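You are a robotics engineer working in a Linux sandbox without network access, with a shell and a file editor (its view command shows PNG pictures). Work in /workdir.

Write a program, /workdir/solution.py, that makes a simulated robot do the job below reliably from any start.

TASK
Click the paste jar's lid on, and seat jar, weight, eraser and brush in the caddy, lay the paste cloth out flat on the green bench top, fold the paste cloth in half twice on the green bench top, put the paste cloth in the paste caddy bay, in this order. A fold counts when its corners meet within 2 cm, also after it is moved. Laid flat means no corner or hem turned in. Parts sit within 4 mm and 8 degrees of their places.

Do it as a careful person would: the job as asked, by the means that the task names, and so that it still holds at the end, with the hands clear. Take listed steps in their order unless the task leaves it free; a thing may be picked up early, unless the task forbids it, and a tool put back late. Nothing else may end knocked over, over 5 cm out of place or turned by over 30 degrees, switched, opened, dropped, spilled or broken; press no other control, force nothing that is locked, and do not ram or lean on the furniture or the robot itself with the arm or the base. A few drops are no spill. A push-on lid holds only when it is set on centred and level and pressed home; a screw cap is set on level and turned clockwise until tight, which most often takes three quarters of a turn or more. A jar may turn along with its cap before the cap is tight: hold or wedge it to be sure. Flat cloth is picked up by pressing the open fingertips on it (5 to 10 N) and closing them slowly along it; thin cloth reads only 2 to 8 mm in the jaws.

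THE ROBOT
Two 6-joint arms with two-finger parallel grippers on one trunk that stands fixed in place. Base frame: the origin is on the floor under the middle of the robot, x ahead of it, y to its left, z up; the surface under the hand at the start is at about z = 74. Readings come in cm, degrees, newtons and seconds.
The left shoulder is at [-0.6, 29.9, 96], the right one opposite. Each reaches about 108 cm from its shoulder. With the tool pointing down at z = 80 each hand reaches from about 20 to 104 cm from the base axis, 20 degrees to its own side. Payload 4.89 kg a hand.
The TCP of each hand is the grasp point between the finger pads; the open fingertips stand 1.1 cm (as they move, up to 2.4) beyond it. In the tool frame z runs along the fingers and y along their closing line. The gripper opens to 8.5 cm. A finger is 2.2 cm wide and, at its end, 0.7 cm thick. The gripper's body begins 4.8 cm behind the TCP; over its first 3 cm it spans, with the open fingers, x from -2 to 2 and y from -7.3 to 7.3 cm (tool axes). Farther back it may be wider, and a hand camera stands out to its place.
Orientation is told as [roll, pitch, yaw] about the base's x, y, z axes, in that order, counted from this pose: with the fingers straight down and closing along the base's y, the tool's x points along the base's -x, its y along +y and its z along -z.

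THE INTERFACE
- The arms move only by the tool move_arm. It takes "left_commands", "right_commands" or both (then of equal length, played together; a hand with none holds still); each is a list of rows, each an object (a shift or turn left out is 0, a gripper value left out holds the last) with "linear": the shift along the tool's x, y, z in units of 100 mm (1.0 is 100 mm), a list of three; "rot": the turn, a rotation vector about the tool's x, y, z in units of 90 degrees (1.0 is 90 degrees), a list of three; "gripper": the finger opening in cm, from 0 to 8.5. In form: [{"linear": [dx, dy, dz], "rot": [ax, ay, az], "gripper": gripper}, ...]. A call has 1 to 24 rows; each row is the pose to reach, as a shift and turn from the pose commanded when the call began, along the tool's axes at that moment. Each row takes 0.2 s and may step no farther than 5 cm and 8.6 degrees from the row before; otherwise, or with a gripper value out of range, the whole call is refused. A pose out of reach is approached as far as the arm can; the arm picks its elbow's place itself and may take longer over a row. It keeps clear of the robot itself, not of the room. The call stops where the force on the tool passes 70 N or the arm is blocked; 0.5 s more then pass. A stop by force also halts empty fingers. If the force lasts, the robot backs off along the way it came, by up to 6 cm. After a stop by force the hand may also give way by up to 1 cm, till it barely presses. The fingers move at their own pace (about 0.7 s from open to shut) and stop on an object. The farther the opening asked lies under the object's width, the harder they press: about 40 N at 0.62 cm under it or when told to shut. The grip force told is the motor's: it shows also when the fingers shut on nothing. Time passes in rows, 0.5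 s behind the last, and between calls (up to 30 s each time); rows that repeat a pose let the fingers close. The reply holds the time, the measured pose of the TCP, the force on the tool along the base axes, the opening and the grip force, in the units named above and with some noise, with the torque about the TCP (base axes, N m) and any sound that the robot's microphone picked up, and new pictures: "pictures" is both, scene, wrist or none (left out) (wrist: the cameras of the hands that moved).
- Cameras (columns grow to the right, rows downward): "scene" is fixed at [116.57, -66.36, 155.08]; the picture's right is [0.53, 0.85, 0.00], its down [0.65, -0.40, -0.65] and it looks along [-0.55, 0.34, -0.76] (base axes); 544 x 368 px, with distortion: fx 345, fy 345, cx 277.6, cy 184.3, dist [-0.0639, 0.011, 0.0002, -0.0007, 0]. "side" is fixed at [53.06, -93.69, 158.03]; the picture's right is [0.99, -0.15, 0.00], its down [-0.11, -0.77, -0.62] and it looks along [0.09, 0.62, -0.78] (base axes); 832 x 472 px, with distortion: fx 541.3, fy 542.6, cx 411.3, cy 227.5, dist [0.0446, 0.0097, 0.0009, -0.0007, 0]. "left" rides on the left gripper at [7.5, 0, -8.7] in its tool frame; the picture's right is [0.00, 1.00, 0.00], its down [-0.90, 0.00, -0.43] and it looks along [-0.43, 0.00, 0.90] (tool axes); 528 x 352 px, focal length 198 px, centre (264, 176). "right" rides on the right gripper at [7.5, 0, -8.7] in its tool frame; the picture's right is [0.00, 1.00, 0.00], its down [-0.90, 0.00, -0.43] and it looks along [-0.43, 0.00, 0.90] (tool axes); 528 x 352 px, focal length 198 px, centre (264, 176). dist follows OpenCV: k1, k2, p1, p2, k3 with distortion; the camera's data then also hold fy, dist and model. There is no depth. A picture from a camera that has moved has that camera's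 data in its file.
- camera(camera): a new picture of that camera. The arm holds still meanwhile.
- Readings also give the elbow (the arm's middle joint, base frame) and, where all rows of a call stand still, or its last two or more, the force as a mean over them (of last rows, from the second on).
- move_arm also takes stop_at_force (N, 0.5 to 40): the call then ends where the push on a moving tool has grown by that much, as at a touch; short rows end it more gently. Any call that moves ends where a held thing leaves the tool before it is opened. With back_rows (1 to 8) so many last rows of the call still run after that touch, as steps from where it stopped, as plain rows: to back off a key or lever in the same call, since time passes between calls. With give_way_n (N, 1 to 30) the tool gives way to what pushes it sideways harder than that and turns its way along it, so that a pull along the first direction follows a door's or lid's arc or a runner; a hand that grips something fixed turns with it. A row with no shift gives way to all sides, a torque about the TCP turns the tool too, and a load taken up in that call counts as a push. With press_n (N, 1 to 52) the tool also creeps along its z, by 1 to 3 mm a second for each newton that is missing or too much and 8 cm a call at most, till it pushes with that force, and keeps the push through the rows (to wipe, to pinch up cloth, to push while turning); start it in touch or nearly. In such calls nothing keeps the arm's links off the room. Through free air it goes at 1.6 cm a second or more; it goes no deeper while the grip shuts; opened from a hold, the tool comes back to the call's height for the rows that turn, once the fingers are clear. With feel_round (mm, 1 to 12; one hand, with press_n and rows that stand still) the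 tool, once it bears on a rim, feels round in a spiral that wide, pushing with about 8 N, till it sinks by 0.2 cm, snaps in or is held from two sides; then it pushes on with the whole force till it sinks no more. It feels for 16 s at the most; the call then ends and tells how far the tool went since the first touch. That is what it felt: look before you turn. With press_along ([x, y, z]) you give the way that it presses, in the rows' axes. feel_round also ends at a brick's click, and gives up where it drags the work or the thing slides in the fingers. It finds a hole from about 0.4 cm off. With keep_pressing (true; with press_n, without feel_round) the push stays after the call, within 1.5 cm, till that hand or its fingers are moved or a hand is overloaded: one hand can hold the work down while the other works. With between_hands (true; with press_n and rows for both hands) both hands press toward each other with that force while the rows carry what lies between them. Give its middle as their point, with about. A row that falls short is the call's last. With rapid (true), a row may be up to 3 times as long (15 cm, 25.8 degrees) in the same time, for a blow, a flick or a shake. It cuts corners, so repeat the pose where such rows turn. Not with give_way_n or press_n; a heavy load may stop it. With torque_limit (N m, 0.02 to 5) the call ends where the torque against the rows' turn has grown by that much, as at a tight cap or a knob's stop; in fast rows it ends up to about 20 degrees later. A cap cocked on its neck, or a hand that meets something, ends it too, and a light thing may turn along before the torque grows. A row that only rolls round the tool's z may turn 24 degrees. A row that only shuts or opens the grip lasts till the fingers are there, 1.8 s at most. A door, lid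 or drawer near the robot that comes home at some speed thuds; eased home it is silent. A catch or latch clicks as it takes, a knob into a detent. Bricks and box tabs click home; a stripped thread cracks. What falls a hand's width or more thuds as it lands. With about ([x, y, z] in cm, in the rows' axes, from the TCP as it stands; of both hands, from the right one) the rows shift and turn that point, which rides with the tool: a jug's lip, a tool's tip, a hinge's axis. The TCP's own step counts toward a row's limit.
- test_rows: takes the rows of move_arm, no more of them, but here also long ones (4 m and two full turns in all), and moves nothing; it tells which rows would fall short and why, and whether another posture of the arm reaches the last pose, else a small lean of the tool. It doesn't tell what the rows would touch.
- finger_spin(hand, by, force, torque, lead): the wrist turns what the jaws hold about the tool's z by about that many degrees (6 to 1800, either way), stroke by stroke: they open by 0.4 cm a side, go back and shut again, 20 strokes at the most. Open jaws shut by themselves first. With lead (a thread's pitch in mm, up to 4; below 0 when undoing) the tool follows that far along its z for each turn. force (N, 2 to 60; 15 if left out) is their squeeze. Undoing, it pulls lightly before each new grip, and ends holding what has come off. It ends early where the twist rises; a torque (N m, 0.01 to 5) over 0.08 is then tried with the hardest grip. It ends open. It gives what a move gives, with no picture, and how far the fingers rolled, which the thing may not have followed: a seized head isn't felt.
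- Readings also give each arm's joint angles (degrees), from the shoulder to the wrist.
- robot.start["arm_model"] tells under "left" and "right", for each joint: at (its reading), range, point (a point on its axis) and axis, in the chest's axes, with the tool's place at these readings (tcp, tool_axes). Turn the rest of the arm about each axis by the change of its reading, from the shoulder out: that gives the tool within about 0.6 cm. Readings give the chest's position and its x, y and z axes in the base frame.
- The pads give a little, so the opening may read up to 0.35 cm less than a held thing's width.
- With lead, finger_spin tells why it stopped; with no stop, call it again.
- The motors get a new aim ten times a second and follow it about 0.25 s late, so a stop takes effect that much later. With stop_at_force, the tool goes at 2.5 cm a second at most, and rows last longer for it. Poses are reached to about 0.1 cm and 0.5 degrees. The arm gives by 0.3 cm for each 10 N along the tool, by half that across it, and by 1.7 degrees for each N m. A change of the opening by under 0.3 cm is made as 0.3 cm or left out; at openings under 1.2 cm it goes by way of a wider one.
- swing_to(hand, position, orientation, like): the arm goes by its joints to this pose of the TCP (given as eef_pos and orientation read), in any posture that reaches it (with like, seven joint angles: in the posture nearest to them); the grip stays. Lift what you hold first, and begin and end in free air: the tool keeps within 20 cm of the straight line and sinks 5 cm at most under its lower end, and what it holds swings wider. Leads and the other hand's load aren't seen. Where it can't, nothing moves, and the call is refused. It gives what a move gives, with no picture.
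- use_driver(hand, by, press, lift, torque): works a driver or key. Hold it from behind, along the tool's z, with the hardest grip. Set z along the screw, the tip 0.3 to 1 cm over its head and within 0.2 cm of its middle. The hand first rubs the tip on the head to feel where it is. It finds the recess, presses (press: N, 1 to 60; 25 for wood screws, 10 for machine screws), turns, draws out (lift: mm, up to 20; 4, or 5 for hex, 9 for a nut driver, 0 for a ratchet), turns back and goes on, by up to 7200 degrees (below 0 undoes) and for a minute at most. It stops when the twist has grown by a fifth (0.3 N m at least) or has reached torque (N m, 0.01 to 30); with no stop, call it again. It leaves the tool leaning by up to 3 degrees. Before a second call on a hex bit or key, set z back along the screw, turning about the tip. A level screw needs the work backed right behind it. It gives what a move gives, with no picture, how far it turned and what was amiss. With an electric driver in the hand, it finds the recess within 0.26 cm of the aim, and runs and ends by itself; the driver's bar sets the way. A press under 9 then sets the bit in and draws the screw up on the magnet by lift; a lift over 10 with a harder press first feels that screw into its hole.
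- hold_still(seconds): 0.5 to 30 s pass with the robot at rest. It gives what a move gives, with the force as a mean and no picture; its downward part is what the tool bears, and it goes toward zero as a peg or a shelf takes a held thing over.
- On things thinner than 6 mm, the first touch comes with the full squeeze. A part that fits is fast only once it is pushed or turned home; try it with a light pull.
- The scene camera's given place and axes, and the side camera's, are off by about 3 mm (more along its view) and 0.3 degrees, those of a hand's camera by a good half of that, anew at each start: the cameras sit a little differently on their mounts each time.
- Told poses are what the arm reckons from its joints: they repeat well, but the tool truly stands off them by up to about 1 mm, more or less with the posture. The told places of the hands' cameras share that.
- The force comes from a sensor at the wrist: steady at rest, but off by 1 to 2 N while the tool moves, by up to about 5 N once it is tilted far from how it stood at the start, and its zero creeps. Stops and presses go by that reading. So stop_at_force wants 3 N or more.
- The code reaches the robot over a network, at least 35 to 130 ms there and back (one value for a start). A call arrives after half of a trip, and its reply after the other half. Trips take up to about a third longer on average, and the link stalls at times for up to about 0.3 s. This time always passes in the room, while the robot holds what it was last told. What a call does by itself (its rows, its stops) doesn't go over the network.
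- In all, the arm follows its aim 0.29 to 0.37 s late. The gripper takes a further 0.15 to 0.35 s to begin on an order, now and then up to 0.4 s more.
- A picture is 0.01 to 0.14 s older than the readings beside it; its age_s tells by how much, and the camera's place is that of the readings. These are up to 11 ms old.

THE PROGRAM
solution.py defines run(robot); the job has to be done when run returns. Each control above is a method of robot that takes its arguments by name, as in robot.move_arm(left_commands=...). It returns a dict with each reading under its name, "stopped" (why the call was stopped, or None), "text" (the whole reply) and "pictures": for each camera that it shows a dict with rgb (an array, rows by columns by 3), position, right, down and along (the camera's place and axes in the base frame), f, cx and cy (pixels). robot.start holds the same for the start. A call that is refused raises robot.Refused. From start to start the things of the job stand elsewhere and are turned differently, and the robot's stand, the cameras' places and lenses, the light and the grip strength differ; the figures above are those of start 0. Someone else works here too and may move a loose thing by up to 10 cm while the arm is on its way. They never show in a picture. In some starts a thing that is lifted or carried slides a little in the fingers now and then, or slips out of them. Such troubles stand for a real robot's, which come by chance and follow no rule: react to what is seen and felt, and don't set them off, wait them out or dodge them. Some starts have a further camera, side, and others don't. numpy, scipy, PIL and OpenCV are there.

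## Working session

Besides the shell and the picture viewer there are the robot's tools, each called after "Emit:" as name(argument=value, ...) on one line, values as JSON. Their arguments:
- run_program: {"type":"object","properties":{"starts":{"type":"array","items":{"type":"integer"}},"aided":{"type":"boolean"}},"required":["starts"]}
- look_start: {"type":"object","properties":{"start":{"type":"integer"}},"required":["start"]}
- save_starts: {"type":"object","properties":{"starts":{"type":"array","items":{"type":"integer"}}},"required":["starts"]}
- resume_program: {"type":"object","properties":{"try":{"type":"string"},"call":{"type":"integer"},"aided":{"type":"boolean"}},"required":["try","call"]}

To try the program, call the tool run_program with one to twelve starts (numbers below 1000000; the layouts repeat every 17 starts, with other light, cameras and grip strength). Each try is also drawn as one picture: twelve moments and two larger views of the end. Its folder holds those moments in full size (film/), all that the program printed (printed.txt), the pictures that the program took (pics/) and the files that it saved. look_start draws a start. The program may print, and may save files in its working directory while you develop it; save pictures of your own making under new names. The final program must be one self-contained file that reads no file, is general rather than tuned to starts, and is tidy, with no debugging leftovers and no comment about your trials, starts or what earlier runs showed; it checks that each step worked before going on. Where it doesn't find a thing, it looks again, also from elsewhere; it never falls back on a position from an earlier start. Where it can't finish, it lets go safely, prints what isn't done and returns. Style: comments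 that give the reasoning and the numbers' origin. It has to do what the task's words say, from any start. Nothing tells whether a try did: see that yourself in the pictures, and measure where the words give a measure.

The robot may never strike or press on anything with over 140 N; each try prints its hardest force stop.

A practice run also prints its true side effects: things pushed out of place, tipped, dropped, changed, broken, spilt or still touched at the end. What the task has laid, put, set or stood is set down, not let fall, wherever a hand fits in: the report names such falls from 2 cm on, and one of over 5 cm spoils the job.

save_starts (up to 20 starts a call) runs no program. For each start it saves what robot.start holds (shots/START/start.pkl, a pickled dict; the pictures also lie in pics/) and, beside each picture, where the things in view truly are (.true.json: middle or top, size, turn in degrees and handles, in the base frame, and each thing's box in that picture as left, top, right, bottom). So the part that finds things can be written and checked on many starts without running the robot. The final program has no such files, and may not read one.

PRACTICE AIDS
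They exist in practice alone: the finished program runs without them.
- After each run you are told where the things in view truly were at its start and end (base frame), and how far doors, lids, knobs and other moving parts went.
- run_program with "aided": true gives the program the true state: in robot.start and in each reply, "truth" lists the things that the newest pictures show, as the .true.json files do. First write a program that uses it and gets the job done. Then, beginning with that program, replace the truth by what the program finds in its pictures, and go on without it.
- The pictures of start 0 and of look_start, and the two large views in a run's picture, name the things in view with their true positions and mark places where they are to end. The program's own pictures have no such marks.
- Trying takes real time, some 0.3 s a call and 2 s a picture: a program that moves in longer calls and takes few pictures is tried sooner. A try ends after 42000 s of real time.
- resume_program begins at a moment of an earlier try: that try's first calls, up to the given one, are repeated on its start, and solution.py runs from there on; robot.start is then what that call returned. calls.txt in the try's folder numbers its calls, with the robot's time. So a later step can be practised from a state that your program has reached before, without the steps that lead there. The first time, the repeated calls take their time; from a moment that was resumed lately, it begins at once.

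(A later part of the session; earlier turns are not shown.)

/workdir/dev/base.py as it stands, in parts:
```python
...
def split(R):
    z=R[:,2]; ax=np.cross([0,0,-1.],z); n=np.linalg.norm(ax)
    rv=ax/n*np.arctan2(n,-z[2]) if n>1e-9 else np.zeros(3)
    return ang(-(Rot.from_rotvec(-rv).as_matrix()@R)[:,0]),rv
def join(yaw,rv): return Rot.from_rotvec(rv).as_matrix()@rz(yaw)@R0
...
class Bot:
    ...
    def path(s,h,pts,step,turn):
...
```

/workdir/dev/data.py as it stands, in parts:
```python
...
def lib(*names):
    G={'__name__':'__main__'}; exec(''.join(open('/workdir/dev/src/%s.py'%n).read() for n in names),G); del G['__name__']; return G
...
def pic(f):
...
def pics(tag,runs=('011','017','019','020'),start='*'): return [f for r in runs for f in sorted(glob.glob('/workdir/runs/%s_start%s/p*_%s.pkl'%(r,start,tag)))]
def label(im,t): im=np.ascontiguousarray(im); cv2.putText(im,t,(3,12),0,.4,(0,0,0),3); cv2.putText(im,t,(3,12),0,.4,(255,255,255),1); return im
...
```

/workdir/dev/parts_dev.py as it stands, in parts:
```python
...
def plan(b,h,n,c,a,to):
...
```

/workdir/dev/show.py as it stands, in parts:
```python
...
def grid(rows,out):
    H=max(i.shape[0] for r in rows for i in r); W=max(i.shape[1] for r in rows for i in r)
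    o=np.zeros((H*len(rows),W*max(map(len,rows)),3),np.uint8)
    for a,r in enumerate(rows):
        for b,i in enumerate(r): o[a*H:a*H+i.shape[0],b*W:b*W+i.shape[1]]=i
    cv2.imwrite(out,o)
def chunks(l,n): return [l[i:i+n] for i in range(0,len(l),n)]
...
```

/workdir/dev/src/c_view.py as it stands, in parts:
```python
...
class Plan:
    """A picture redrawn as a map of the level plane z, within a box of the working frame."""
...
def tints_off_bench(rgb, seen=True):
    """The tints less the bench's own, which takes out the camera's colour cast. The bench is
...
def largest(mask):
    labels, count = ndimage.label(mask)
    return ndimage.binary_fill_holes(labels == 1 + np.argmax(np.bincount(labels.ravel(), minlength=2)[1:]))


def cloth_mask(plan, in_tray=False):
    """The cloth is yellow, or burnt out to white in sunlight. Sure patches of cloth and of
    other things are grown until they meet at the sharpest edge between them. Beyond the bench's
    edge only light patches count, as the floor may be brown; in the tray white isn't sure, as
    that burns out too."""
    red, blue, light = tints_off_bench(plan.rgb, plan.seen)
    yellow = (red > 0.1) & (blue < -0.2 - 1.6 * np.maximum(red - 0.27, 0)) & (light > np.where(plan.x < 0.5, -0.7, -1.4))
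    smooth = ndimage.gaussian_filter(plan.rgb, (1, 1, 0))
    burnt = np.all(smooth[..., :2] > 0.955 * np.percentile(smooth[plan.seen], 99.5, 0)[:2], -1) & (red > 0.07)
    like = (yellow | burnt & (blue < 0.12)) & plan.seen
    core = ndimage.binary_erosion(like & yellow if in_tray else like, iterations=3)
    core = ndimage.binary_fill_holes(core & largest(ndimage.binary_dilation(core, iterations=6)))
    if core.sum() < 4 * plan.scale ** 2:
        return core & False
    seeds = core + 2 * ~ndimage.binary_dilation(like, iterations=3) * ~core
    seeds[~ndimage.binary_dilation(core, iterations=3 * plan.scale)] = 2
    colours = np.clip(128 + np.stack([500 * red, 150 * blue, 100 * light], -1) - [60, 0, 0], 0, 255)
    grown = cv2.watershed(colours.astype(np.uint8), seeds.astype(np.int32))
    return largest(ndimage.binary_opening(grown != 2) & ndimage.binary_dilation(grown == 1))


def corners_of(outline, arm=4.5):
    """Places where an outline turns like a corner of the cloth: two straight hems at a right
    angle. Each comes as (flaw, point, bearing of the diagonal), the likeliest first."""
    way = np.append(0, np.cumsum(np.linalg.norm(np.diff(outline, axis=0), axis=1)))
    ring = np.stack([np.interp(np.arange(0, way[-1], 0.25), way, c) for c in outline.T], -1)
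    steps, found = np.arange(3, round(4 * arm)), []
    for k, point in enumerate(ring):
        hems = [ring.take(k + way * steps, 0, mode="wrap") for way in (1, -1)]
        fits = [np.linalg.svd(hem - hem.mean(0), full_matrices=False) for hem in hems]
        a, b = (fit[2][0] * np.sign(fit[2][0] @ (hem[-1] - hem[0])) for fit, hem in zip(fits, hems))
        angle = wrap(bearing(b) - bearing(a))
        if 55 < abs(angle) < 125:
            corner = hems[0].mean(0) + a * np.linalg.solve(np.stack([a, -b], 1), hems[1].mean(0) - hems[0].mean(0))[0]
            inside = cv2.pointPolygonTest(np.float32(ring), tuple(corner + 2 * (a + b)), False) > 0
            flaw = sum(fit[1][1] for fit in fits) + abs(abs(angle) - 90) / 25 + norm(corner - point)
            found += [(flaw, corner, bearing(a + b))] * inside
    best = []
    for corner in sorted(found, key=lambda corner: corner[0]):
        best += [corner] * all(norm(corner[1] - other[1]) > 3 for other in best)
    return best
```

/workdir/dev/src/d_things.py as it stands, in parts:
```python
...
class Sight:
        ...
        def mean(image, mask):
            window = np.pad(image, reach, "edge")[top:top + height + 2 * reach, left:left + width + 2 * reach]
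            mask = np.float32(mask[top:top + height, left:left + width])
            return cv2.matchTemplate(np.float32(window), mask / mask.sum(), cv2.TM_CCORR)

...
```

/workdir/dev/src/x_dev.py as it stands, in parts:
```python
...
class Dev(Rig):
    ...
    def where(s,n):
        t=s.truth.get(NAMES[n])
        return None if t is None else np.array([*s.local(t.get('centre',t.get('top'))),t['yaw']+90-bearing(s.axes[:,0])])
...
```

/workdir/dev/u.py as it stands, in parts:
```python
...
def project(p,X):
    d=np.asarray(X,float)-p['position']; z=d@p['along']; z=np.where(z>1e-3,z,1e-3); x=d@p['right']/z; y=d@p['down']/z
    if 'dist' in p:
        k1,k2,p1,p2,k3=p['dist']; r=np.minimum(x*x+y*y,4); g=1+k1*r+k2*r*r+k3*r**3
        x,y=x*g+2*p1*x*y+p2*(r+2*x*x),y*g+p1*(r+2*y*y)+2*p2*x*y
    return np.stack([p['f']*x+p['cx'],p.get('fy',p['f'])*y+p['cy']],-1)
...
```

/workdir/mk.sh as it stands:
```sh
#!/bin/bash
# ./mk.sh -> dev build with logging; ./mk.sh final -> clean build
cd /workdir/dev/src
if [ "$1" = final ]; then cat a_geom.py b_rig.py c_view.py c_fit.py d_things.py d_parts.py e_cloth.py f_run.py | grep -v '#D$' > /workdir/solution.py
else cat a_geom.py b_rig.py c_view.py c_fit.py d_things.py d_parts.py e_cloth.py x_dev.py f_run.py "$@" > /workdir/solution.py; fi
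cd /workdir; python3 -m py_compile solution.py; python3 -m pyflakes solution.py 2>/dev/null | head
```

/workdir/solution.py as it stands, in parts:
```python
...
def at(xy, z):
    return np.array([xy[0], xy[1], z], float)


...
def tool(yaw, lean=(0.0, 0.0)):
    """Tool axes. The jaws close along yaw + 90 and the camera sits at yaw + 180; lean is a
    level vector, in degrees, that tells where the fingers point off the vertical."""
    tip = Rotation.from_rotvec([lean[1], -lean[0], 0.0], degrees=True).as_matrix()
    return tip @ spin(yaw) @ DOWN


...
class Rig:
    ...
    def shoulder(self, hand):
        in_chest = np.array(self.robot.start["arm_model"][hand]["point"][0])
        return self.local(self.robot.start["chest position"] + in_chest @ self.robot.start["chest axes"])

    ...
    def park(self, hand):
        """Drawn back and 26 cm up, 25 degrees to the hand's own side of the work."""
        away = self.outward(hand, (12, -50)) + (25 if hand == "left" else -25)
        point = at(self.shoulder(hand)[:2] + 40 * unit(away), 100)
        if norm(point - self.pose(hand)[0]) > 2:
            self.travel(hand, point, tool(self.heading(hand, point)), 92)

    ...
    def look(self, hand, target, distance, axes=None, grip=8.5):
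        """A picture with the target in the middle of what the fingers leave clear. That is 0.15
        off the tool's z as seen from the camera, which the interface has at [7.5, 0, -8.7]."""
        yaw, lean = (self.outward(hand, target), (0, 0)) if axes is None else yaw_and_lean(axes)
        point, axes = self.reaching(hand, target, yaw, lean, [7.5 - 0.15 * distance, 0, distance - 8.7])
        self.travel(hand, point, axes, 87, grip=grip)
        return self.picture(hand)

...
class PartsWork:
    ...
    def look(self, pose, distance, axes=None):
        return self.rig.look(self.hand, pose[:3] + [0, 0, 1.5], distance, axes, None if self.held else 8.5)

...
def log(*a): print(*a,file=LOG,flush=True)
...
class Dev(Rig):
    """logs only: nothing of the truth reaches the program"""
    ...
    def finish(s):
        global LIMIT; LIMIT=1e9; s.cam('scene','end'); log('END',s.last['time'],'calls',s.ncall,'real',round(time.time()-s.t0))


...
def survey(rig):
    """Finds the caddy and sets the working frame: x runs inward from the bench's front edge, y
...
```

View /workdir/dev/m1.png

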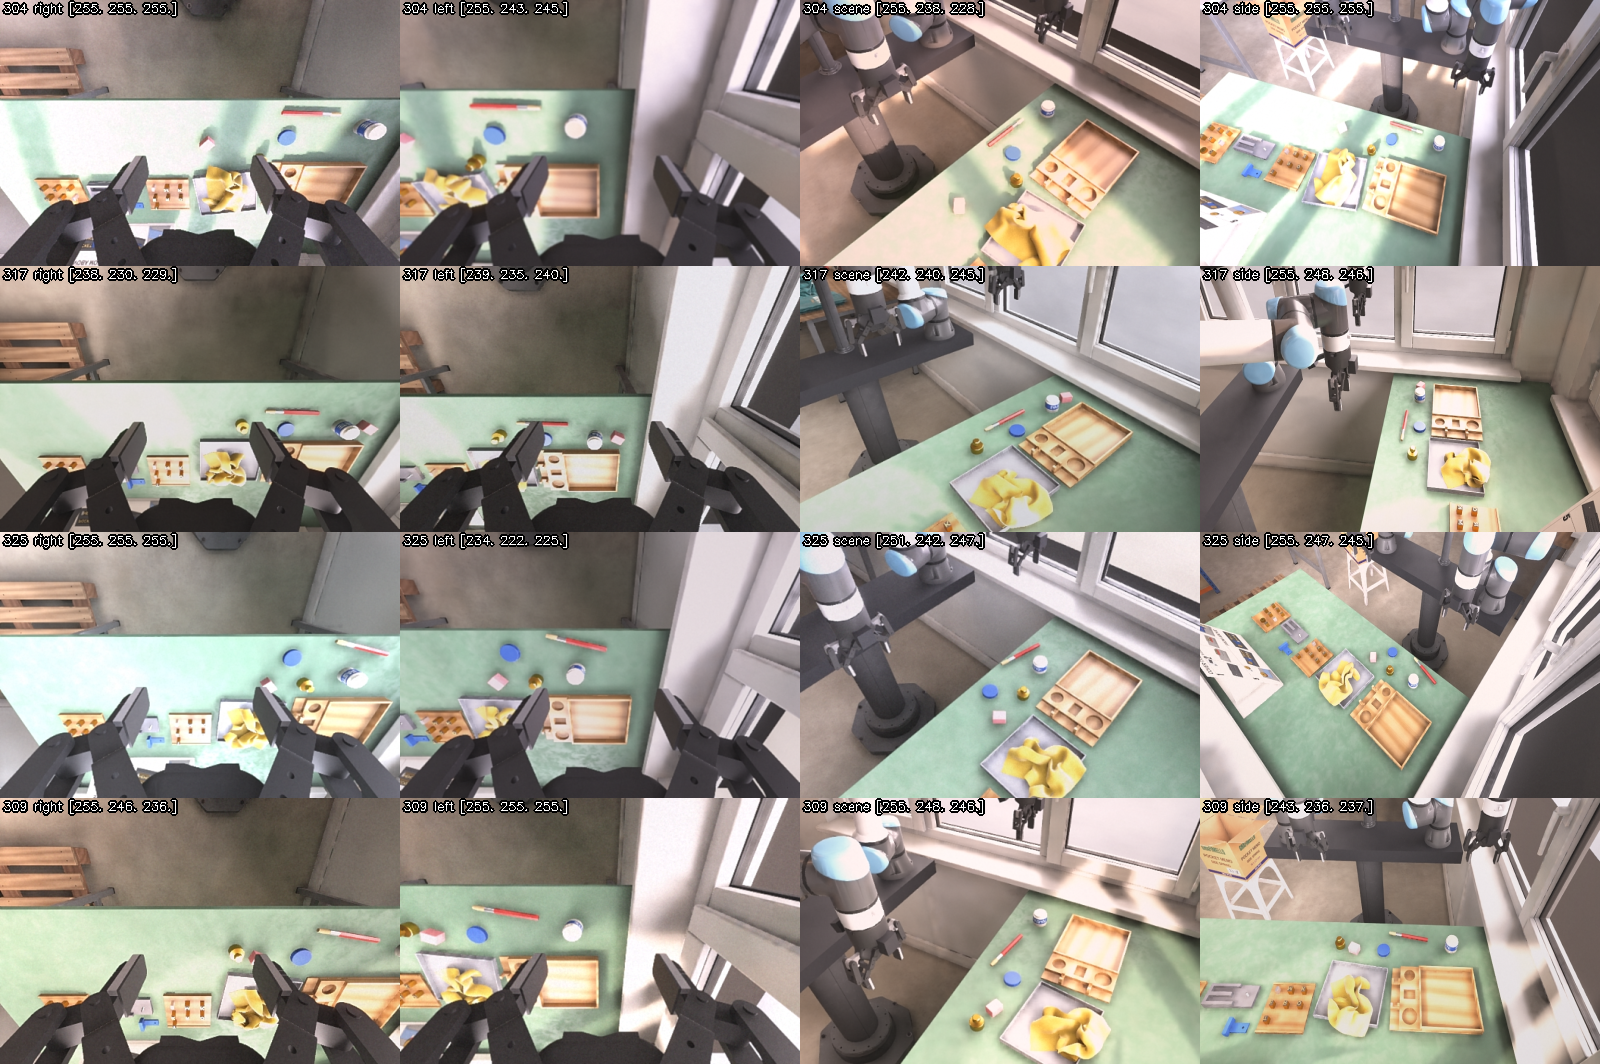

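```bash
cd /workdir; python3 - <<'E'
import sys; sys.path.insert(0,'dev')
from data import *
G=lib('a_geom','c_view'); globals().update(G); np.set_printoptions(legacy='1.25',suppress=True,linewidth=200)
for s in('215','205'):
  for f in sorted(glob.glob('runs/022_start%s/p*.pkl'%s))[1:66:2]:
    p=pic('/workdir/'+f)
    if not p['hand']: continue
    g=p['rgb'].mean(2); o=[]
    for q in([8,-42,74],[10,-10,74],[8,-88,74],[-60,-45,0]):
        u=project(p,q); o.append(int(np.median(p['rgb'][int(u[1])-3:int(u[1])+4,int(u[0])-3:int(u[0])+4,0])) if 4<u[0]<523 and 4<u[1]<200 else -1)
    print(p['name'][4:].ljust(26),p['hand'][0][0],'z',round(p['position'][2]-74),'mean',round(g.mean()),'med',round(np.median(g)),'lin',round(((g/255)**2.2).mean(),2),'p90',round(np.percentile(g,90)),o)
E
```

```text
215/p004_cal               r z 24 mean 141 med 145 lin 0.34 p90 219 [-1, -1, -1, -1]
215/p006_cal               l z 23 mean 170 med 169 lin 0.46 p90 240 [-1, -1, -1, 248]
215/p008_cal               l z 23 mean 145 med 144 lin 0.36 p90 229 [-1, 194, -1, -1]
215/p010_edge              l z 30 mean 151 med 168 lin 0.4 p90 223 [213, -1, 155, -1]
215/p012_seek_jar          l z 38 mean 155 med 166 lin 0.41 p90 227 [216, 236, -1, -1]
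215/p014_seek_lid          l z 38 mean 132 med 136 lin 0.29 p90 205 [169, 213, -1, -1]
215/p016_over_lid          l z 30 mean 164 med 186 lin 0.46 p90 237 [213, 247, -1, -1]
215/p018_close_jar         l z 22 mean 136 med 146 lin 0.31 p90 214 [-1, 224, -1, -1]
215/p020_seek_jar          l z 38 mean 149 med 159 lin 0.38 p90 218 [209, 226, -1, -1]
215/p022_close_jar         l z 20 mean 136 med 133 lin 0.31 p90 220 [-1, -1, -1, -1]
215/p024_set_jar           l z 27 mean 135 med 132 lin 0.31 p90 219 [-1, -1, -1, -1]
215/p026_seek_weight       l z 38 mean 159 med 171 lin 0.44 p90 232 [222, 241, -1, -1]
215/p028_close_weight      l z 22 mean 171 med 204 lin 0.49 p90 230 [210, -1, -1, -1]
215/p030_seek_weight       l z 38 mean 149 med 161 lin 0.38 p90 217 [207, 227, -1, -1]
215/p032_close_weight      l z 22 mean 158 med 188 lin 0.42 p90 220 [196, 226, -1, -1]
215/p034_set_weight        l z 30 mean 143 med 154 lin 0.35 p90 215 [-1, -1, -1, -1]
215/p036_seek_eraser       l z 38 mean 156 med 168 lin 0.42 p90 227 [215, 236, -1, -1]
215/p038_close_eraser      l z 22 mean 135 med 134 lin 0.3 p90 206 [-1, 228, -1, -1]
215/p040_set_eraser        l z 29 mean 149 med 151 lin 0.39 p90 238 [-1, -1, -1, -1]
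215/p042_seek_brush        l z 38 mean 153 med 166 lin 0.4 p90 222 [212, 231, -1, -1]
215/p044_close_brush       l z 29 mean 152 med 146 lin 0.38 p90 230 [-1, 237, -1, 49]
215/p046_set_brush         l z 30 mean 147 med 148 lin 0.38 p90 236 [-1, -1, -1, -1]
215/p048_tray              r z 31 mean 140 med 133 lin 0.33 p90 219 [-1, -1, -1, -1]
215/p056_laid              r z 36 mean 151 med 174 lin 0.38 p90 218 [203, -1, 170, -1]
215/p058_out               r z 37 mean 163 med 189 lin 0.46 p90 235 [220, -1, 185, -1]
215/p060_out               r z 36 mean 152 med 176 lin 0.39 p90 218 [208, -1, 175, -1]
215/p062_out               r z 36 mean 159 med 185 lin 0.43 p90 228 [218, -1, 183, -1]
215/p064_out               r z 37 mean 142 med 166 lin 0.34 p90 205 [195, -1, 163, -1]
215/p066_out               r z 37 mean 150 med 174 lin 0.38 p90 216 [205, -1, 171, -1]
205/p004_cal               r z 27 mean 161 med 181 lin 0.44 p90 230 [-1, -1, -1, -1]
205/p006_cal               l z 23 mean 146 med 153 lin 0.32 p90 193 [-1, 113, -1, 234]
205/p008_cal               l z 23 mean 137 med 148 lin 0.3 p90 197 [-1, 113, -1, -1]
205/p010_edge              l z 30 mean 131 med 153 lin 0.27 p90 186 [172, 116, -1, -1]
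205/p012_seek_jar          l z 37 mean 144 med 164 lin 0.33 p90 199 [178, 122, -1, -1]
205/p014_seek_lid          l z 37 mean 142 med 154 lin 0.32 p90 204 [170, 133, -1, -1]
205/p016_over_lid          l z 29 mean 144 med 158 lin 0.32 p90 191 [167, 98, -1, -1]
205/p018_close_jar         l z 21 mean 162 med 179 lin 0.42 p90 216 [155, 101, -1, -1]
205/p020_seek_jar          l z 37 mean 140 med 160 lin 0.31 p90 194 [173, 111, -1, -1]
205/p022_close_jar         l z 21 mean 140 med 154 lin 0.31 p90 191 [-1, 91, -1, -1]
205/p024_set_jar           l z 28 mean 137 med 145 lin 0.3 p90 200 [-1, -1, -1, -1]
205/p026_seek_weight       l z 37 mean 144 med 165 lin 0.34 p90 199 [178, 122, -1, -1]
205/p028_close_weight      l z 21 mean 147 med 161 lin 0.34 p90 198 [164, -1, -1, -1]
205/p030_set_weight        l z 29 mean 148 med 160 lin 0.35 p90 202 [-1, -1, -1, -1]
205/p032_seek_eraser       l z 37 mean 151 med 172 lin 0.37 p90 208 [187, 129, -1, -1]
205/p034_close_eraser      l z 21 mean 127 med 120 lin 0.27 p90 198 [-1, 101, -1, -1]
205/p036_set_eraser        l z 29 mean 154 med 162 lin 0.38 p90 223 [-1, -1, -1, -1]
205/p038_seek_brush        l z 37 mean 143 med 163 lin 0.33 p90 197 [176, 191, -1, -1]
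205/p040_close_brush       l z 28 mean 157 med 160 lin 0.4 p90 233 [-1, -1, -1, -1]
205/p042_set_brush         l z 30 mean 153 med 161 lin 0.38 p90 226 [-1, -1, -1, -1]
205/p044_tray              r z 33 mean 160 med 173 lin 0.43 p90 239 [-1, -1, -1, -1]
205/p046_laid              r z 34 mean 172 med 193 lin 0.49 p90 245 [-1, -1, -1, -1]
205/p048_laid              r z 36 mean 160 med 187 lin 0.43 p90 221 [204, -1, 183, -1]
205/p050_out               r z 36 mean 173 med 205 lin 0.5 p90 238 [224, -1, 204, -1]
205/p052_laid              r z 36 mean 172 med 200 lin 0.49 p90 233 [217, -1, 196, -1]
205/p054_laid              r z 36 mean 160 med 187 lin 0.43 p90 221 [203, -1, 184, -1]
205/p056_half              l z 11 mean 174 med 189 lin 0.48 p90 230 [190, -1, -1, -1]
205/p058_down              r z 7 mean 136 med 116 lin 0.33 p90 227 [-1, -1, -1, -1]
205/p060_out               r z 28 mean 164 med 199 lin 0.46 p90 231 [221, -1, 196, -1]
205/p062_fold2             r z 26 mean 169 med 199 lin 0.48 p90 233 [216, -1, -1, -1]
205/p064_out               r z 28 mean 151 med 181 lin 0.39 p90 220 [199, -1, 180, -1]
```

```bash
cd /workdir; cat > dev/e_expo.py <<'E'
def run(robot):
    rig=Dev(robot); survey(rig); rig.park('left'); y=-61 if rig.shoulder('right')[0]<-40 else -35
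    for k,(d,yaw,lean,grip) in enumerate([(36,0,(0,0),8.5),(36,0,(0,0),8.5),(36,0,(0,0),0),(28,0,(0,0),8.5),(22,0,(0,0),8.5),(36,0,(0,25),8.5),(36,0,(0,-25),8.5),(36,0,(25,0),8.5),(30,0,(40,0),8.5),(36,90,(0,0),8.5),(36,-90,(0,0),8.5),(36,90,(0,35),8.5),(36,-90,(0,-35),8.5),(36,150,(0,0),8.5)]):
        rig.tag='x%02d'%k
        try: rig.look('right',at([13,y],74),d,tool(yaw,lean),grip)
        except Trouble as t: log(k,t)
    rig.finish()
E
./mk.sh /workdir/dev/e_expo.py 2>&1; tail -5 solution.py | cut -c1-80
```

```text
    for k,(d,yaw,lean,grip) in enumerate([(36,0,(0,0),8.5),(36,0,(0,0),8.5),(36,
        rig.tag='x%02d'%k
        try: rig.look('right',at([13,y],74),d,tool(yaw,lean),grip)
        except Trouble as t: log(k,t)
    rig.finish()
```

Emit:
run_program(starts=[304,317,215,325], aided=true)

```text
start 304: the program ran to its end; ended at 50 s after 35 calls; force stops 0; side effects: none; picture: runs/025_start304/film.png
truly, at the start (base frame, cm): paste jar middle [66.3, 44.8, 76.4], turned -174.0 degrees; brass weight middle [78.0, 15.2, 76.1], turned -62.0 degrees; eraser middle [71.7, -2.8, 75.4], turned 136.0 degrees; paste brush middle [61.9, 27.6, 74.6], turned -2.0 degrees; jar lid middle [69.9, 22.4, 74.6], turned 123.0 degrees; paste cloth middle [91.8, 5.2, 75.8], its own corners [[84.5, 9.8, 74.8], [80.9, -1.9, 74.1], [96.3, -4.4, 75.3], [100.3, 7.9, 74.5]], 46% lying open; green bench top top [98.0, -9.0, 74.0], turned -90.0 degrees; paste caddy bay top [90.0, 40.1, 74.8], turned -90.0 degrees; second right window handle middle [63.6, 67.8, 117.7], turned to 0.0 degrees (shut 0.0, open 90.0); paste caddy middle [90.0, 35.0, 75.7], turned -90.0 degrees
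truly, at the end (base frame, cm): paste jar middle [66.3, 44.8, 76.4], turned -174.0 degrees; brass weight middle [78.0, 15.2, 76.1], turned -62.0 degrees; eraser middle [71.7, -2.8, 75.4], turned 136.0 degrees; paste brush middle [61.9, 27.6, 74.6], turned -2.0 degrees; jar lid middle [69.9, 22.4, 74.6], turned 123.0 degrees; paste cloth middle [91.8, 5.2, 75.8], its own corners [[84.5, 9.8, 74.8], [80.9, -1.9, 74.1], [96.3, -4.4, 75.3], [100.3, 7.9, 74.5]], 46% lying open; green bench top top [98.0, -9.0, 74.0], turned -90.0 degrees; paste caddy bay top [90.0, 40.1, 74.8], turned -90.0 degrees; letter m block middle [89.7, -17.0, 76.0], turned -90.0 degrees; type spacer middle [89.7, -21.8, 75.8], turned -90.0 degrees; letter k block middle [89.7, -12.2, 76.0], turned -90.0 degrees; letter e block middle [94.5, -21.8, 76.0], turned -90.0 degrees; letter r block middle [94.5, -17.0, 76.0], turned -90.0 degrees; letter o block middle [94.5, -12.2, 76.0], turned -90.0 degrees; type board middle [94.5, -17.0, 74.6], turned -90.0 degrees; type chase middle [91.5, -37.4, 75.5], turned -90.0 degrees
truly, parts that move: second right window handle turns from 0 (shut) to 90 (open) degrees: 0 at the start, 0 to 0 on the way, 0 at the end

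start 317: the program ran to its end; ended at 51 s after 35 calls; force stops 0; side effects: none; picture: runs/025_start317/film.png
truly, at the start (base frame, cm): paste jar middle [78.1, 46.5, 76.4], turned 8.0 degrees; brass weight middle [77.4, 13.6, 76.1], turned -84.0 degrees; eraser middle [78.0, 54.3, 75.4], turned 62.0 degrees; paste brush middle [72.6, 29.0, 74.6], turned 178.0 degrees; jar lid middle [79.2, 28.6, 74.6], turned -168.0 degrees; paste cloth middle [97.9, 9.7, 75.9], its own corners [[92.8, 16.7, 74.5], [91.2, 1.0, 74.5], [97.6, 1.7, 77.3], [104.6, 14.0, 74.1]], 37% lying open; green bench top top [103.0, -4.0, 74.0], turned -90.0 degrees; paste caddy bay top [95.0, 45.1, 74.8], turned -90.0 degrees; second right window handle middle [68.6, 72.8, 117.7], turned to 0.0 degrees (shut 0.0, open 90.0)
truly, at the end (base frame, cm): paste jar middle [78.1, 46.5, 76.4], turned 8.0 degrees; brass weight middle [77.4, 13.6, 76.1], turned -84.0 degrees; eraser middle [78.0, 54.3, 75.4], turned 62.0 degrees; paste brush middle [72.6, 29.0, 74.6], turned 178.0 degrees; jar lid middle [79.2, 28.6, 74.6], turned -168.0 degrees; paste cloth middle [97.9, 9.7, 75.9], its own corners [[92.8, 16.7, 74.5], [91.2, 1.0, 74.5], [97.6, 1.7, 77.3], [104.6, 14.0, 74.1]], 37% lying open; green bench top top [103.0, -4.0, 74.0], turned -90.0 degrees; paste caddy bay top [95.0, 45.1, 74.8], turned -90.0 degrees; letter m block middle [94.7, -12.0, 76.0], turned -90.0 degrees; type spacer middle [94.7, -16.8, 75.8], turned -90.0 degrees; letter k block middle [94.7, -7.2, 76.0], turned -90.0 degrees; letter r block middle [99.5, -12.0, 76.0], turned -90.0 degrees; letter o block middle [99.5, -7.2, 76.0], turned -90.0 degrees; type board middle [99.5, -12.0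, 74.6], turned -90.0 degrees; type chase middle [96.5, -32.4, 75.5], turned -90.0 degrees; drip tray middle [93.7, 11.2, 74.9], turned -90.0 degrees
truly, parts that move: second right window handle turns from 0 (shut) to 90 (open) degrees: 0 at the start, 0 to 0 on the way, 0 at the end

start 215: the program ran to its end; ended at 52 s after 35 calls; force stops 0; side effects: none; picture: runs/025_start215/film.png
truly, at the start (base frame, cm): paste jar middle [78.1, 46.5, 76.4], turned 8.0 degrees; brass weight middle [77.4, 13.6, 76.1], turned -84.0 degrees; eraser middle [78.0, 54.3, 75.4], turned 62.0 degrees; paste brush middle [72.6, 29.0, 74.6], turned 178.0 degrees; jar lid middle [79.2, 28.6, 74.6], turned -168.0 degrees; paste cloth middle [97.9, 9.7, 75.9], its own corners [[92.8, 16.7, 74.5], [91.2, 1.0, 74.5], [97.6, 1.7, 77.3], [104.6, 14.0, 74.1]], 37% lying open; green bench top top [103.0, -4.0, 74.0], turned -90.0 degrees; paste caddy bay top [95.0, 45.1, 74.8], turned -90.0 degrees; second right window handle middle [68.6, 72.8, 117.7], turned to 0.0 degrees (shut 0.0, open 90.0)
truly, at the end (base frame, cm): paste jar middle [78.1, 46.5, 76.4], turned 8.0 degrees; brass weight middle [77.4, 13.6, 76.1], turned -84.0 degrees; eraser middle [78.0, 54.3, 75.4], turned 62.0 degrees; paste brush middle [72.6, 29.0, 74.6], turned 178.0 degrees; jar lid middle [79.2, 28.6, 74.6], turned -168.0 degrees; paste cloth middle [97.9, 9.7, 75.9], its own corners [[92.8, 16.7, 74.5], [91.2, 1.0, 74.5], [97.6, 1.7, 77.3], [104.6, 14.0, 74.1]], 37% lying open; green bench top top [103.0, -4.0, 74.0], turned -90.0 degrees; paste caddy bay top [95.0, 45.1, 74.8], turned -90.0 degrees; letter m block middle [94.7, -12.0, 76.0], turned -90.0 degrees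; type spacer middle [94.7, -16.8, 75.8], turned -90.0 degrees; letter k block middle [94.7, -7.2, 76.0], turned -90.0 degrees; letter e block middle [99.5, -16.8, 76.0], turned -90.0 degrees; letter r block middle [99.5, -12.0, 76.0], turned -90.0 degrees; letter o block middle [99.5, -7.2, 76.0], turned -90.0 degrees; type board middle [99.5, -12.0, 74.6], turned -90.0 degrees; type chase middle [96.5, -32.4, 75.5], turned -90.0 degrees
truly, parts that move: second right window handle turns from 0 (shut) to 90 (open) degrees: 0 at the start, 0 to 0 on the way, 0 at the end

start 325: the program ran to its end; ended at 50 s after 35 calls; force stops 0; side effects: none; picture: runs/025_start325/film.png
truly, at the start (base frame, cm): paste jar middle [70.4, 33.2, 76.4], turned 74.0 degrees; brass weight middle [73.6, 20.4, 76.1], turned -116.0 degrees; eraser middle [73.8, 8.6, 75.4], turned -140.0 degrees; paste brush middle [61.3, 33.9, 74.6], turned 166.0 degrees; jar lid middle [64.5, 14.3, 74.6], turned -54.0 degrees; paste cloth middle [93.3, 5.0, 76.0], its own corners [[87.9, 10.7, 74.5], [85.6, -3.8, 74.5], [96.3, -4.8, 76.4], [101.0, 9.2, 75.8]], 42% lying open; green bench top top [98.0, -9.0, 74.0], turned -90.0 degrees; paste caddy bay top [90.0, 40.1, 74.8], turned -90.0 degrees; second right window handle middle [63.6, 67.8, 117.7], turned to 0.0 degrees (shut 0.0, open 90.0)
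truly, at the end (base frame, cm): paste jar middle [70.4, 33.2, 76.4], turned 74.0 degrees; brass weight middle [73.6, 20.4, 76.1], turned -116.0 degrees; eraser middle [73.8, 8.6, 75.4], turned -140.0 degrees; paste brush middle [61.3, 33.9, 74.6], turned 166.0 degrees; jar lid middle [64.5, 14.3, 74.6], turned -54.0 degrees; paste cloth middle [93.3, 5.0, 76.0], its own corners [[87.9, 10.7, 74.5], [85.6, -3.8, 74.5], [96.3, -4.8, 76.4], [101.0, 9.2, 75.8]], 42% lying open; green bench top top [98.0, -9.0, 74.0], turned -90.0 degrees; paste caddy bay top [90.0, 40.1, 74.8], turned -90.0 degrees; letter m block middle [89.7, -17.0, 76.0], turned -90.0 degrees; type spacer middle [89.7, -21.8, 75.8], turned -90.0 degrees; letter k block middle [89.7, -12.2, 76.0], turned -90.0 degrees; letter e block middle [94.5, -21.8, 76.0], turned -90.0 degrees; letter r block middle [94.5, -17.0, 76.0], turned -90.0 degrees; letter o block middle [94.5, -12.2, 76.0], turned -90.0 degrees; type board middle [94.5, -17.0, 74.6], turned -90.0 degrees; type chase middle [91.5, -37.4, 75.5], turned -90.0 degrees
truly, parts that move: second right window handle turns from 0 (shut) to 90 (open) degrees: 0 at the start, 0 to 0 on the way, 0 at the end
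```

```bash
cd /workdir; cat runs/025_start*/log.txt | grep -v END | cut -c1-150 | head; python3 - <<'E'
import sys; sys.path.insert(0,'dev')
from data import *
G=lib('a_geom','c_view'); globals().update(G); np.set_printoptions(legacy='1.25',suppress=True,linewidth=200)
ims=[]
for s in('304','317','215','325'):
  o=[]
  for f in sorted(glob.glob('/workdir/runs/025_start%s/p*_x*.pkl'%s)):
    p=pic(f); pl=Plan(p,(2,-73),(27,-49),74,1); r=pl.rgb[pl.seen&(pl.rgb[...,1]>100)]; o.append('%s:%.3f'%(f[-6:-4],np.percentile(r[:,1]/r[:,0],15)))
    if s in('304','317'): ims.append(label(cv2.resize(p['rgb'][...,::-1],None,fx=.43,fy=.43,interpolation=cv2.INTER_AREA),p['name']))
  print(s,*o)
grid(chunks(ims,7),'dev/m1.png')
E
```

```text
304 00:0.993 01:1.017 02:1.016 03:1.016 04:1.016 05:1.007 06:1.017 07:1.014 08:0.998 09:1.003 10:1.015 11:1.002 12:1.020 13:1.023
317 00:0.997 01:1.023 02:1.023 03:1.026 04:1.029 05:1.013 06:1.032 07:1.016 08:1.002 09:1.025 10:1.027 11:1.004 12:1.040 13:1.031
215 00:1.006 01:1.039 02:1.039 03:1.040 04:1.041 05:1.036 06:1.048 07:1.035 08:1.018 09:1.041 10:1.041 11:1.021 12:1.047 13:1.040
325 00:1.139 01:1.174 02:1.134 03:1.180 04:1.119 05:1.064 06:1.186 07:1.015 08:1.002 09:1.114 10:1.185 11:1.133 12:1.192 13:1.177
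```

View /workdir/dev/m1.png

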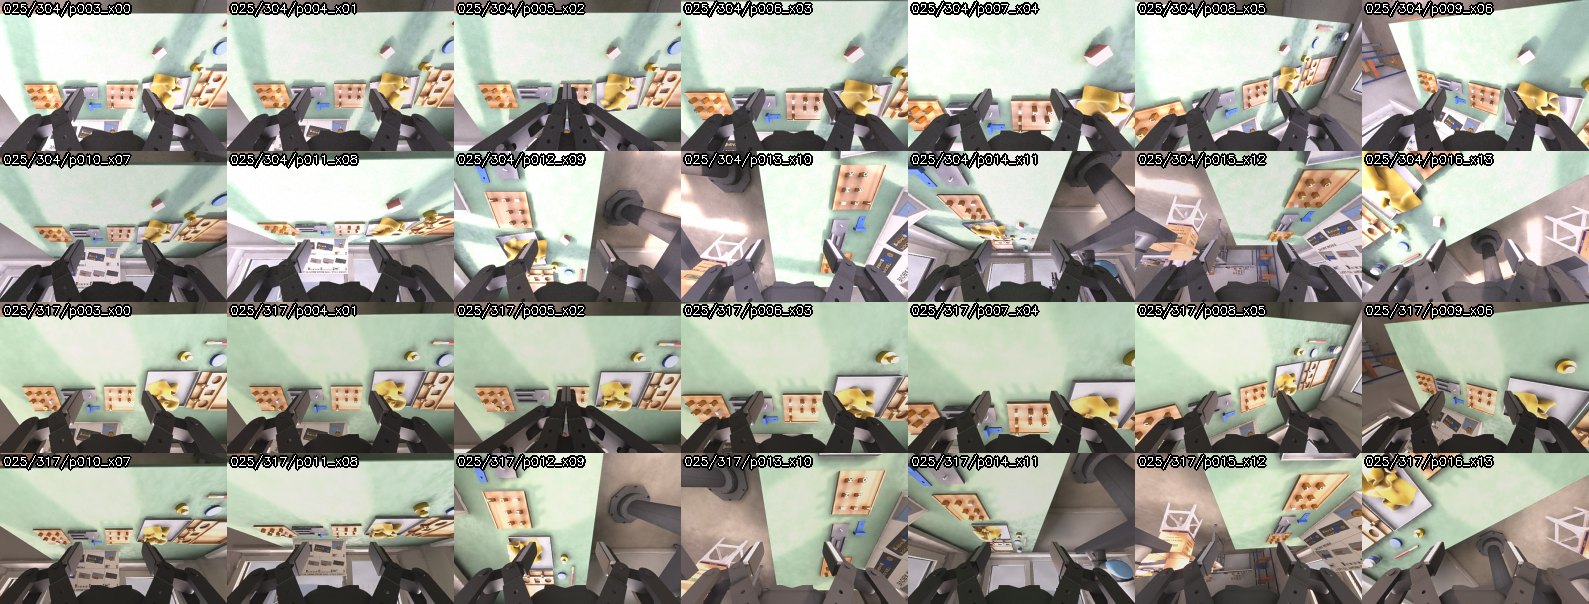

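```bash
cd /workdir; cp -r dev/src dev/src_v2; python3 - <<'E'
import re
f='dev/src/c_view.py'; s=open(f).read()
a=s.index('def cloth_mask'); b=s.index('def corners_of')
s=s[:a]+'''def burnt_out(plan):
    """Where red and green are both at the sensor's limit, and where blue is too. The limit falls
    off toward a picture's rim, but the colours' ratio stays; sunlit bench is a little greener."""
    smooth = ndimage.gaussian_filter(plan.rgb, (1.3, 1.3, 0))
    share = smooth / np.percentile(smooth[plan.seen], 99.5, 0)
    red, green, blue = np.moveaxis(share, -1, 0)
    burnt = (red > 0.955) & (green > 0.93) & ((red > green - 0.012) | (smooth[..., 0] > 255))
    burnt &= smooth[..., 0] > np.maximum(215, 0.96 * smooth[..., 1])
    return burnt, burnt & (blue > green - 0.02)


def cloth_mask(plan, in_tray=False):
    """The cloth is yellow, or burnt out in sunlight. Sure patches of cloth and of other things
    are grown until they meet at the sharpest edge between them. Nothing is sure beyond the
    bench's edge, as the floor may be brown or sunlit, nor where the white tray could be."""
    red, blue, light = tints_off_bench(plan.rgb, plan.seen)
    yellow = (red > 0.1) & (blue < -0.2 - 1.6 * np.maximum(red - 0.27, 0)) & (light > np.where(plan.x < 0.5, -0.7, -1.4))
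    burnt, white = burnt_out(plan)
    like = (yellow | burnt) & plan.seen
    core = ndimage.binary_erosion(like & (yellow if in_tray else ~white), iterations=3) & (plan.x > 0.3)
    core = ndimage.binary_fill_holes(core & largest(ndimage.binary_dilation(core, iterations=6)))
    if core.sum() < 4 * plan.scale ** 2:
        return core & False
    seeds = core + 2 * ~ndimage.binary_dilation(like, iterations=3) * ~core
    seeds[ndimage.distance_transform_edt(~core) > 3.3 * plan.scale] = 2
    colours = np.clip(128 + np.stack([500 * red, 150 * blue, 100 * light], -1) - [60, 0, 0], 0, 255)
    grown = cv2.watershed(colours.astype(np.uint8), seeds.astype(np.int32))
    return largest(ndimage.binary_opening(grown != 2) & ndimage.binary_dilation(grown == 1))


'''+s[b:]
open(f,'w').write(s)
E
cat > dev/t_cmp.py <<'E'
"""old against new cloth mask on saved pictures"""
import sys; sys.path.insert(0,'dev')
from data import *
N=lib('a_geom','c_view'); O={'__name__':'__main__'}; exec(''.join(open('/workdir/dev/src_v2/%s.py'%n).read() for n in('a_geom','c_view')),O)
F=[f for t in sys.argv[2].split(',') for f in pics(t,sys.argv[1].split(','))]; R=[]
for f in F:
    p=pic(f)
    if not p.get('hand'): continue
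    place=p['corners'].mean(0)[:2]; tray=place[0]>25 and abs(place[1]+35)<12
    pl=N['Plan'](p,(max(-6,place[0]-24),place[1]-30),place+[20,30],74.3)
    if pl.seen.sum()<1000: continue
    a,b=O['cloth_mask'](pl,tray),N['cloth_mask'](pl,tray); d=N['ndimage'].binary_erosion(a^b).sum()/25
    if d>1.0:
        im=np.uint8(pl.rgb.clip(0,255))[...,::-1].copy(); im[a^N['ndimage'].binary_erosion(a)]=(0,0,255); im[b^N['ndimage'].binary_erosion(b)]=(200,0,0)
        o=np.zeros((200,200,3),np.uint8); im=im[:200,50:250][::-1,::-1]; o[:im.shape[0],:im.shape[1]]=im; R.append((d,label(o,p['name'][2:]+' %.0f'%d)))
print(len(F),len(R)); R.sort(key=lambda r:-r[0]); grid(chunks([r[1] for r in R[:40]],8),'dev/m1.png')
E
time python3 dev/t_cmp.py 021,022 laid,out,fold1,fold2,bay
```

```text
492 79
real	0m45.602s
user	0m41.680s
sys	0m2.500s
```

View /workdir/dev/m1.png

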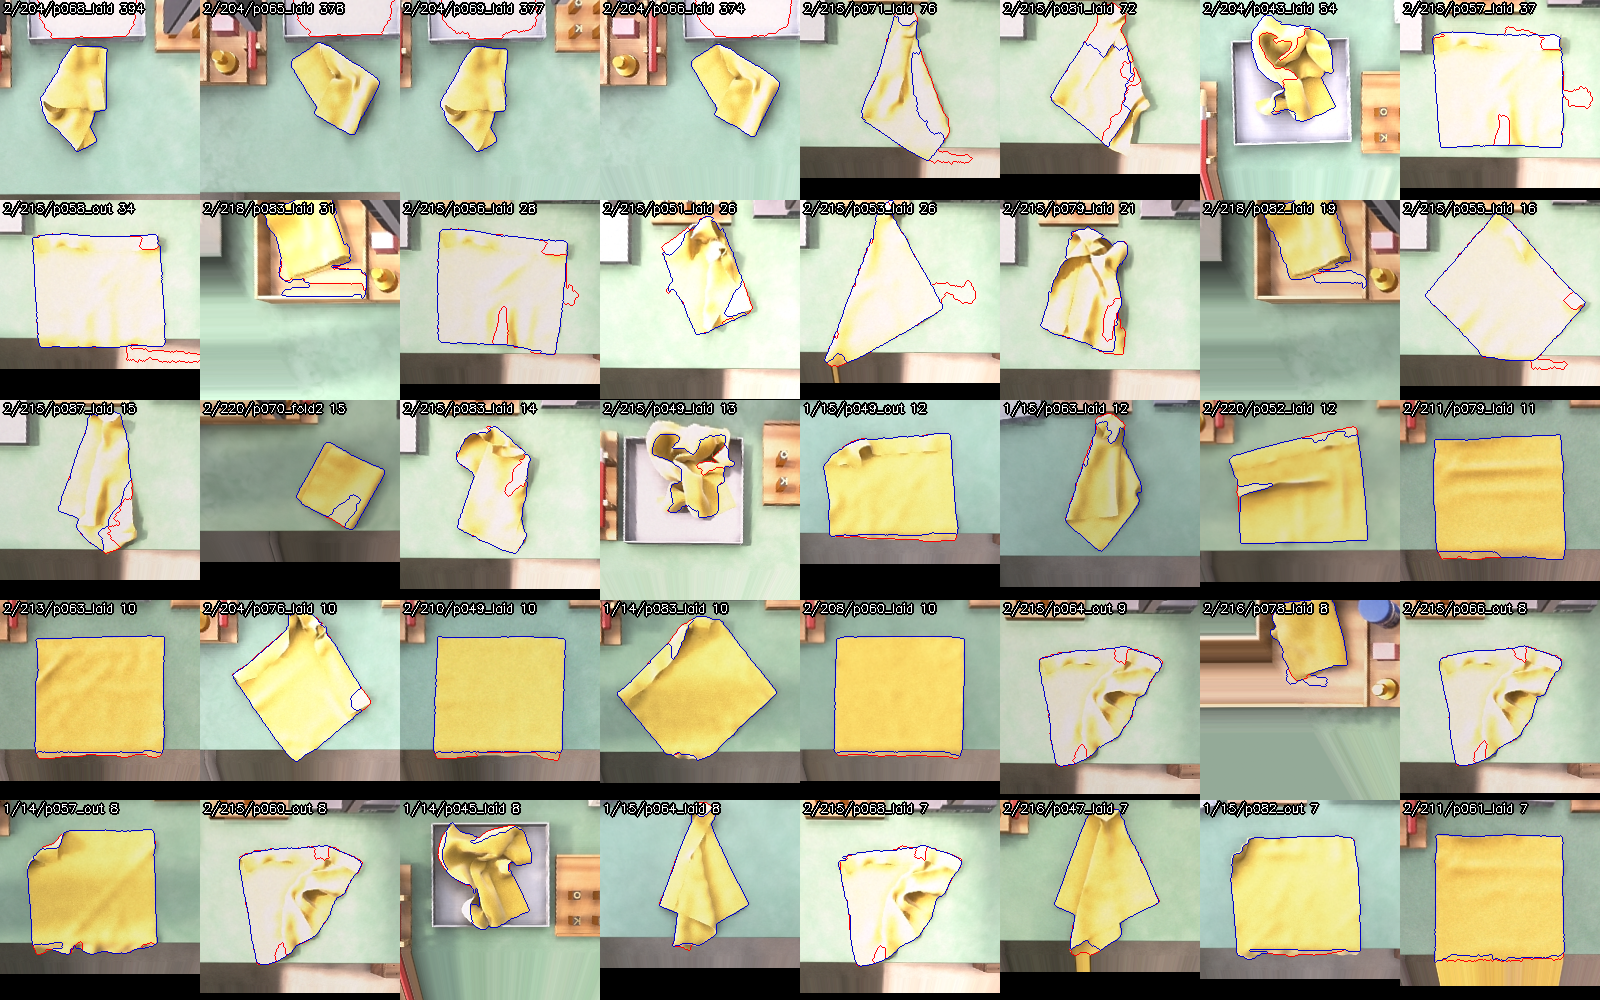

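```bash
cd /workdir; python3 - <<'E'
f='dev/src/c_view.py'; s=open(f).read()
s=s.replace("""    core = ndimage.binary_erosion(like & (yellow if in_tray else ~white), iterations=3) & (plan.x > 0.3)
""","""    core = ndimage.binary_erosion(like & (yellow | ~white & (plan.x > 0) & (not in_tray)), iterations=3)
""")
s=s.replace("return burnt, burnt & (blue > green - 0.02)","return burnt, burnt & (blue > green - 0.012) & (smooth[..., 2] > 0.93 * smooth[..., 1])")
s=s.replace("""Nothing is sure beyond the
    bench's edge, as the floor may be brown or sunlit, nor where the white tray could be.""","""Beyond the bench's edge only
    light yellow is sure, as the floor may be brown or sunlit; pure white may be the tray.""")
open(f,'w').write(s)
E
python3 dev/t_cmp.py 021,022 laid,out,fold1,fold2,bay
```

```text
492 64
```

View /workdir/dev/m1.png

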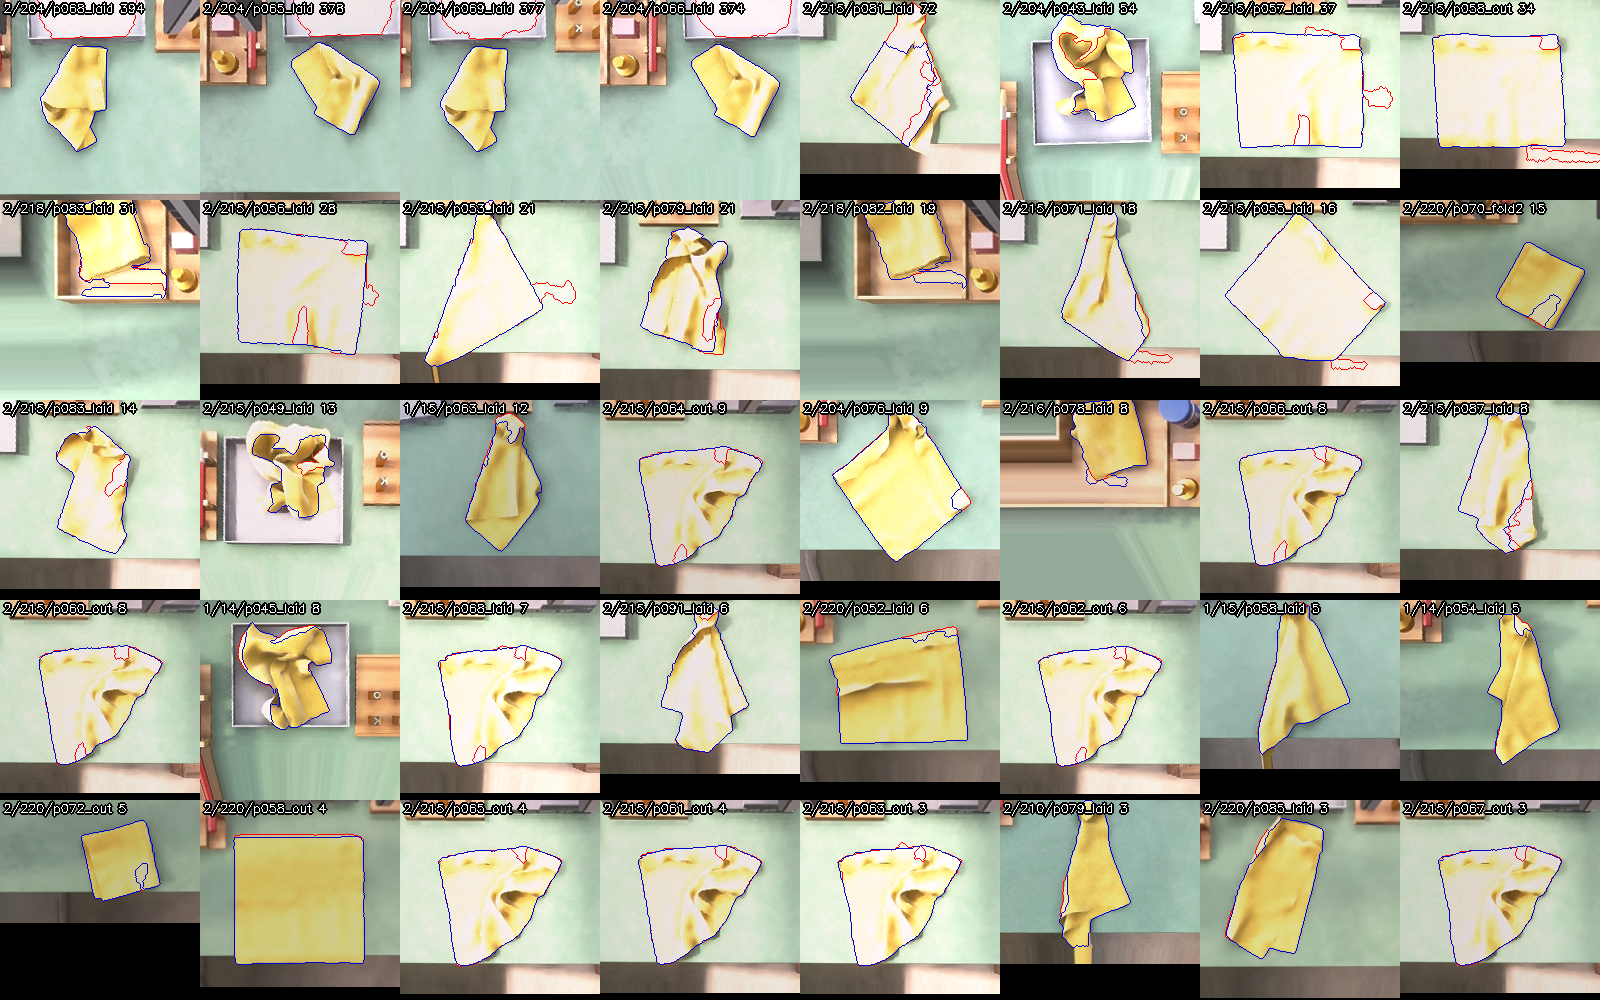

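```bash
cd /workdir; python3 - <<'E'
f='dev/src/c_view.py'; s=open(f).read()
s=s.replace("""    seeds = core + 2 * ~ndimage.binary_dilation(like, iterations=3) * ~core
""","""    pale = (red > 0.1) & (light > 0) & (blue < 0.1) & (plan.x > 0)
    seeds = core + 2 * ~ndimage.binary_dilation(like | pale, iterations=3) * ~core
""")
open(f,'w').write(s)
E
sed -i 's/tray=place\[0\]>25 and abs(place\[1\]+35)<12/tray=place[0]>24/' dev/t_cmp.py; python3 dev/t_cmp.py 021,022 laid,out,fold1,fold2,bay
```

```text
492 54
```

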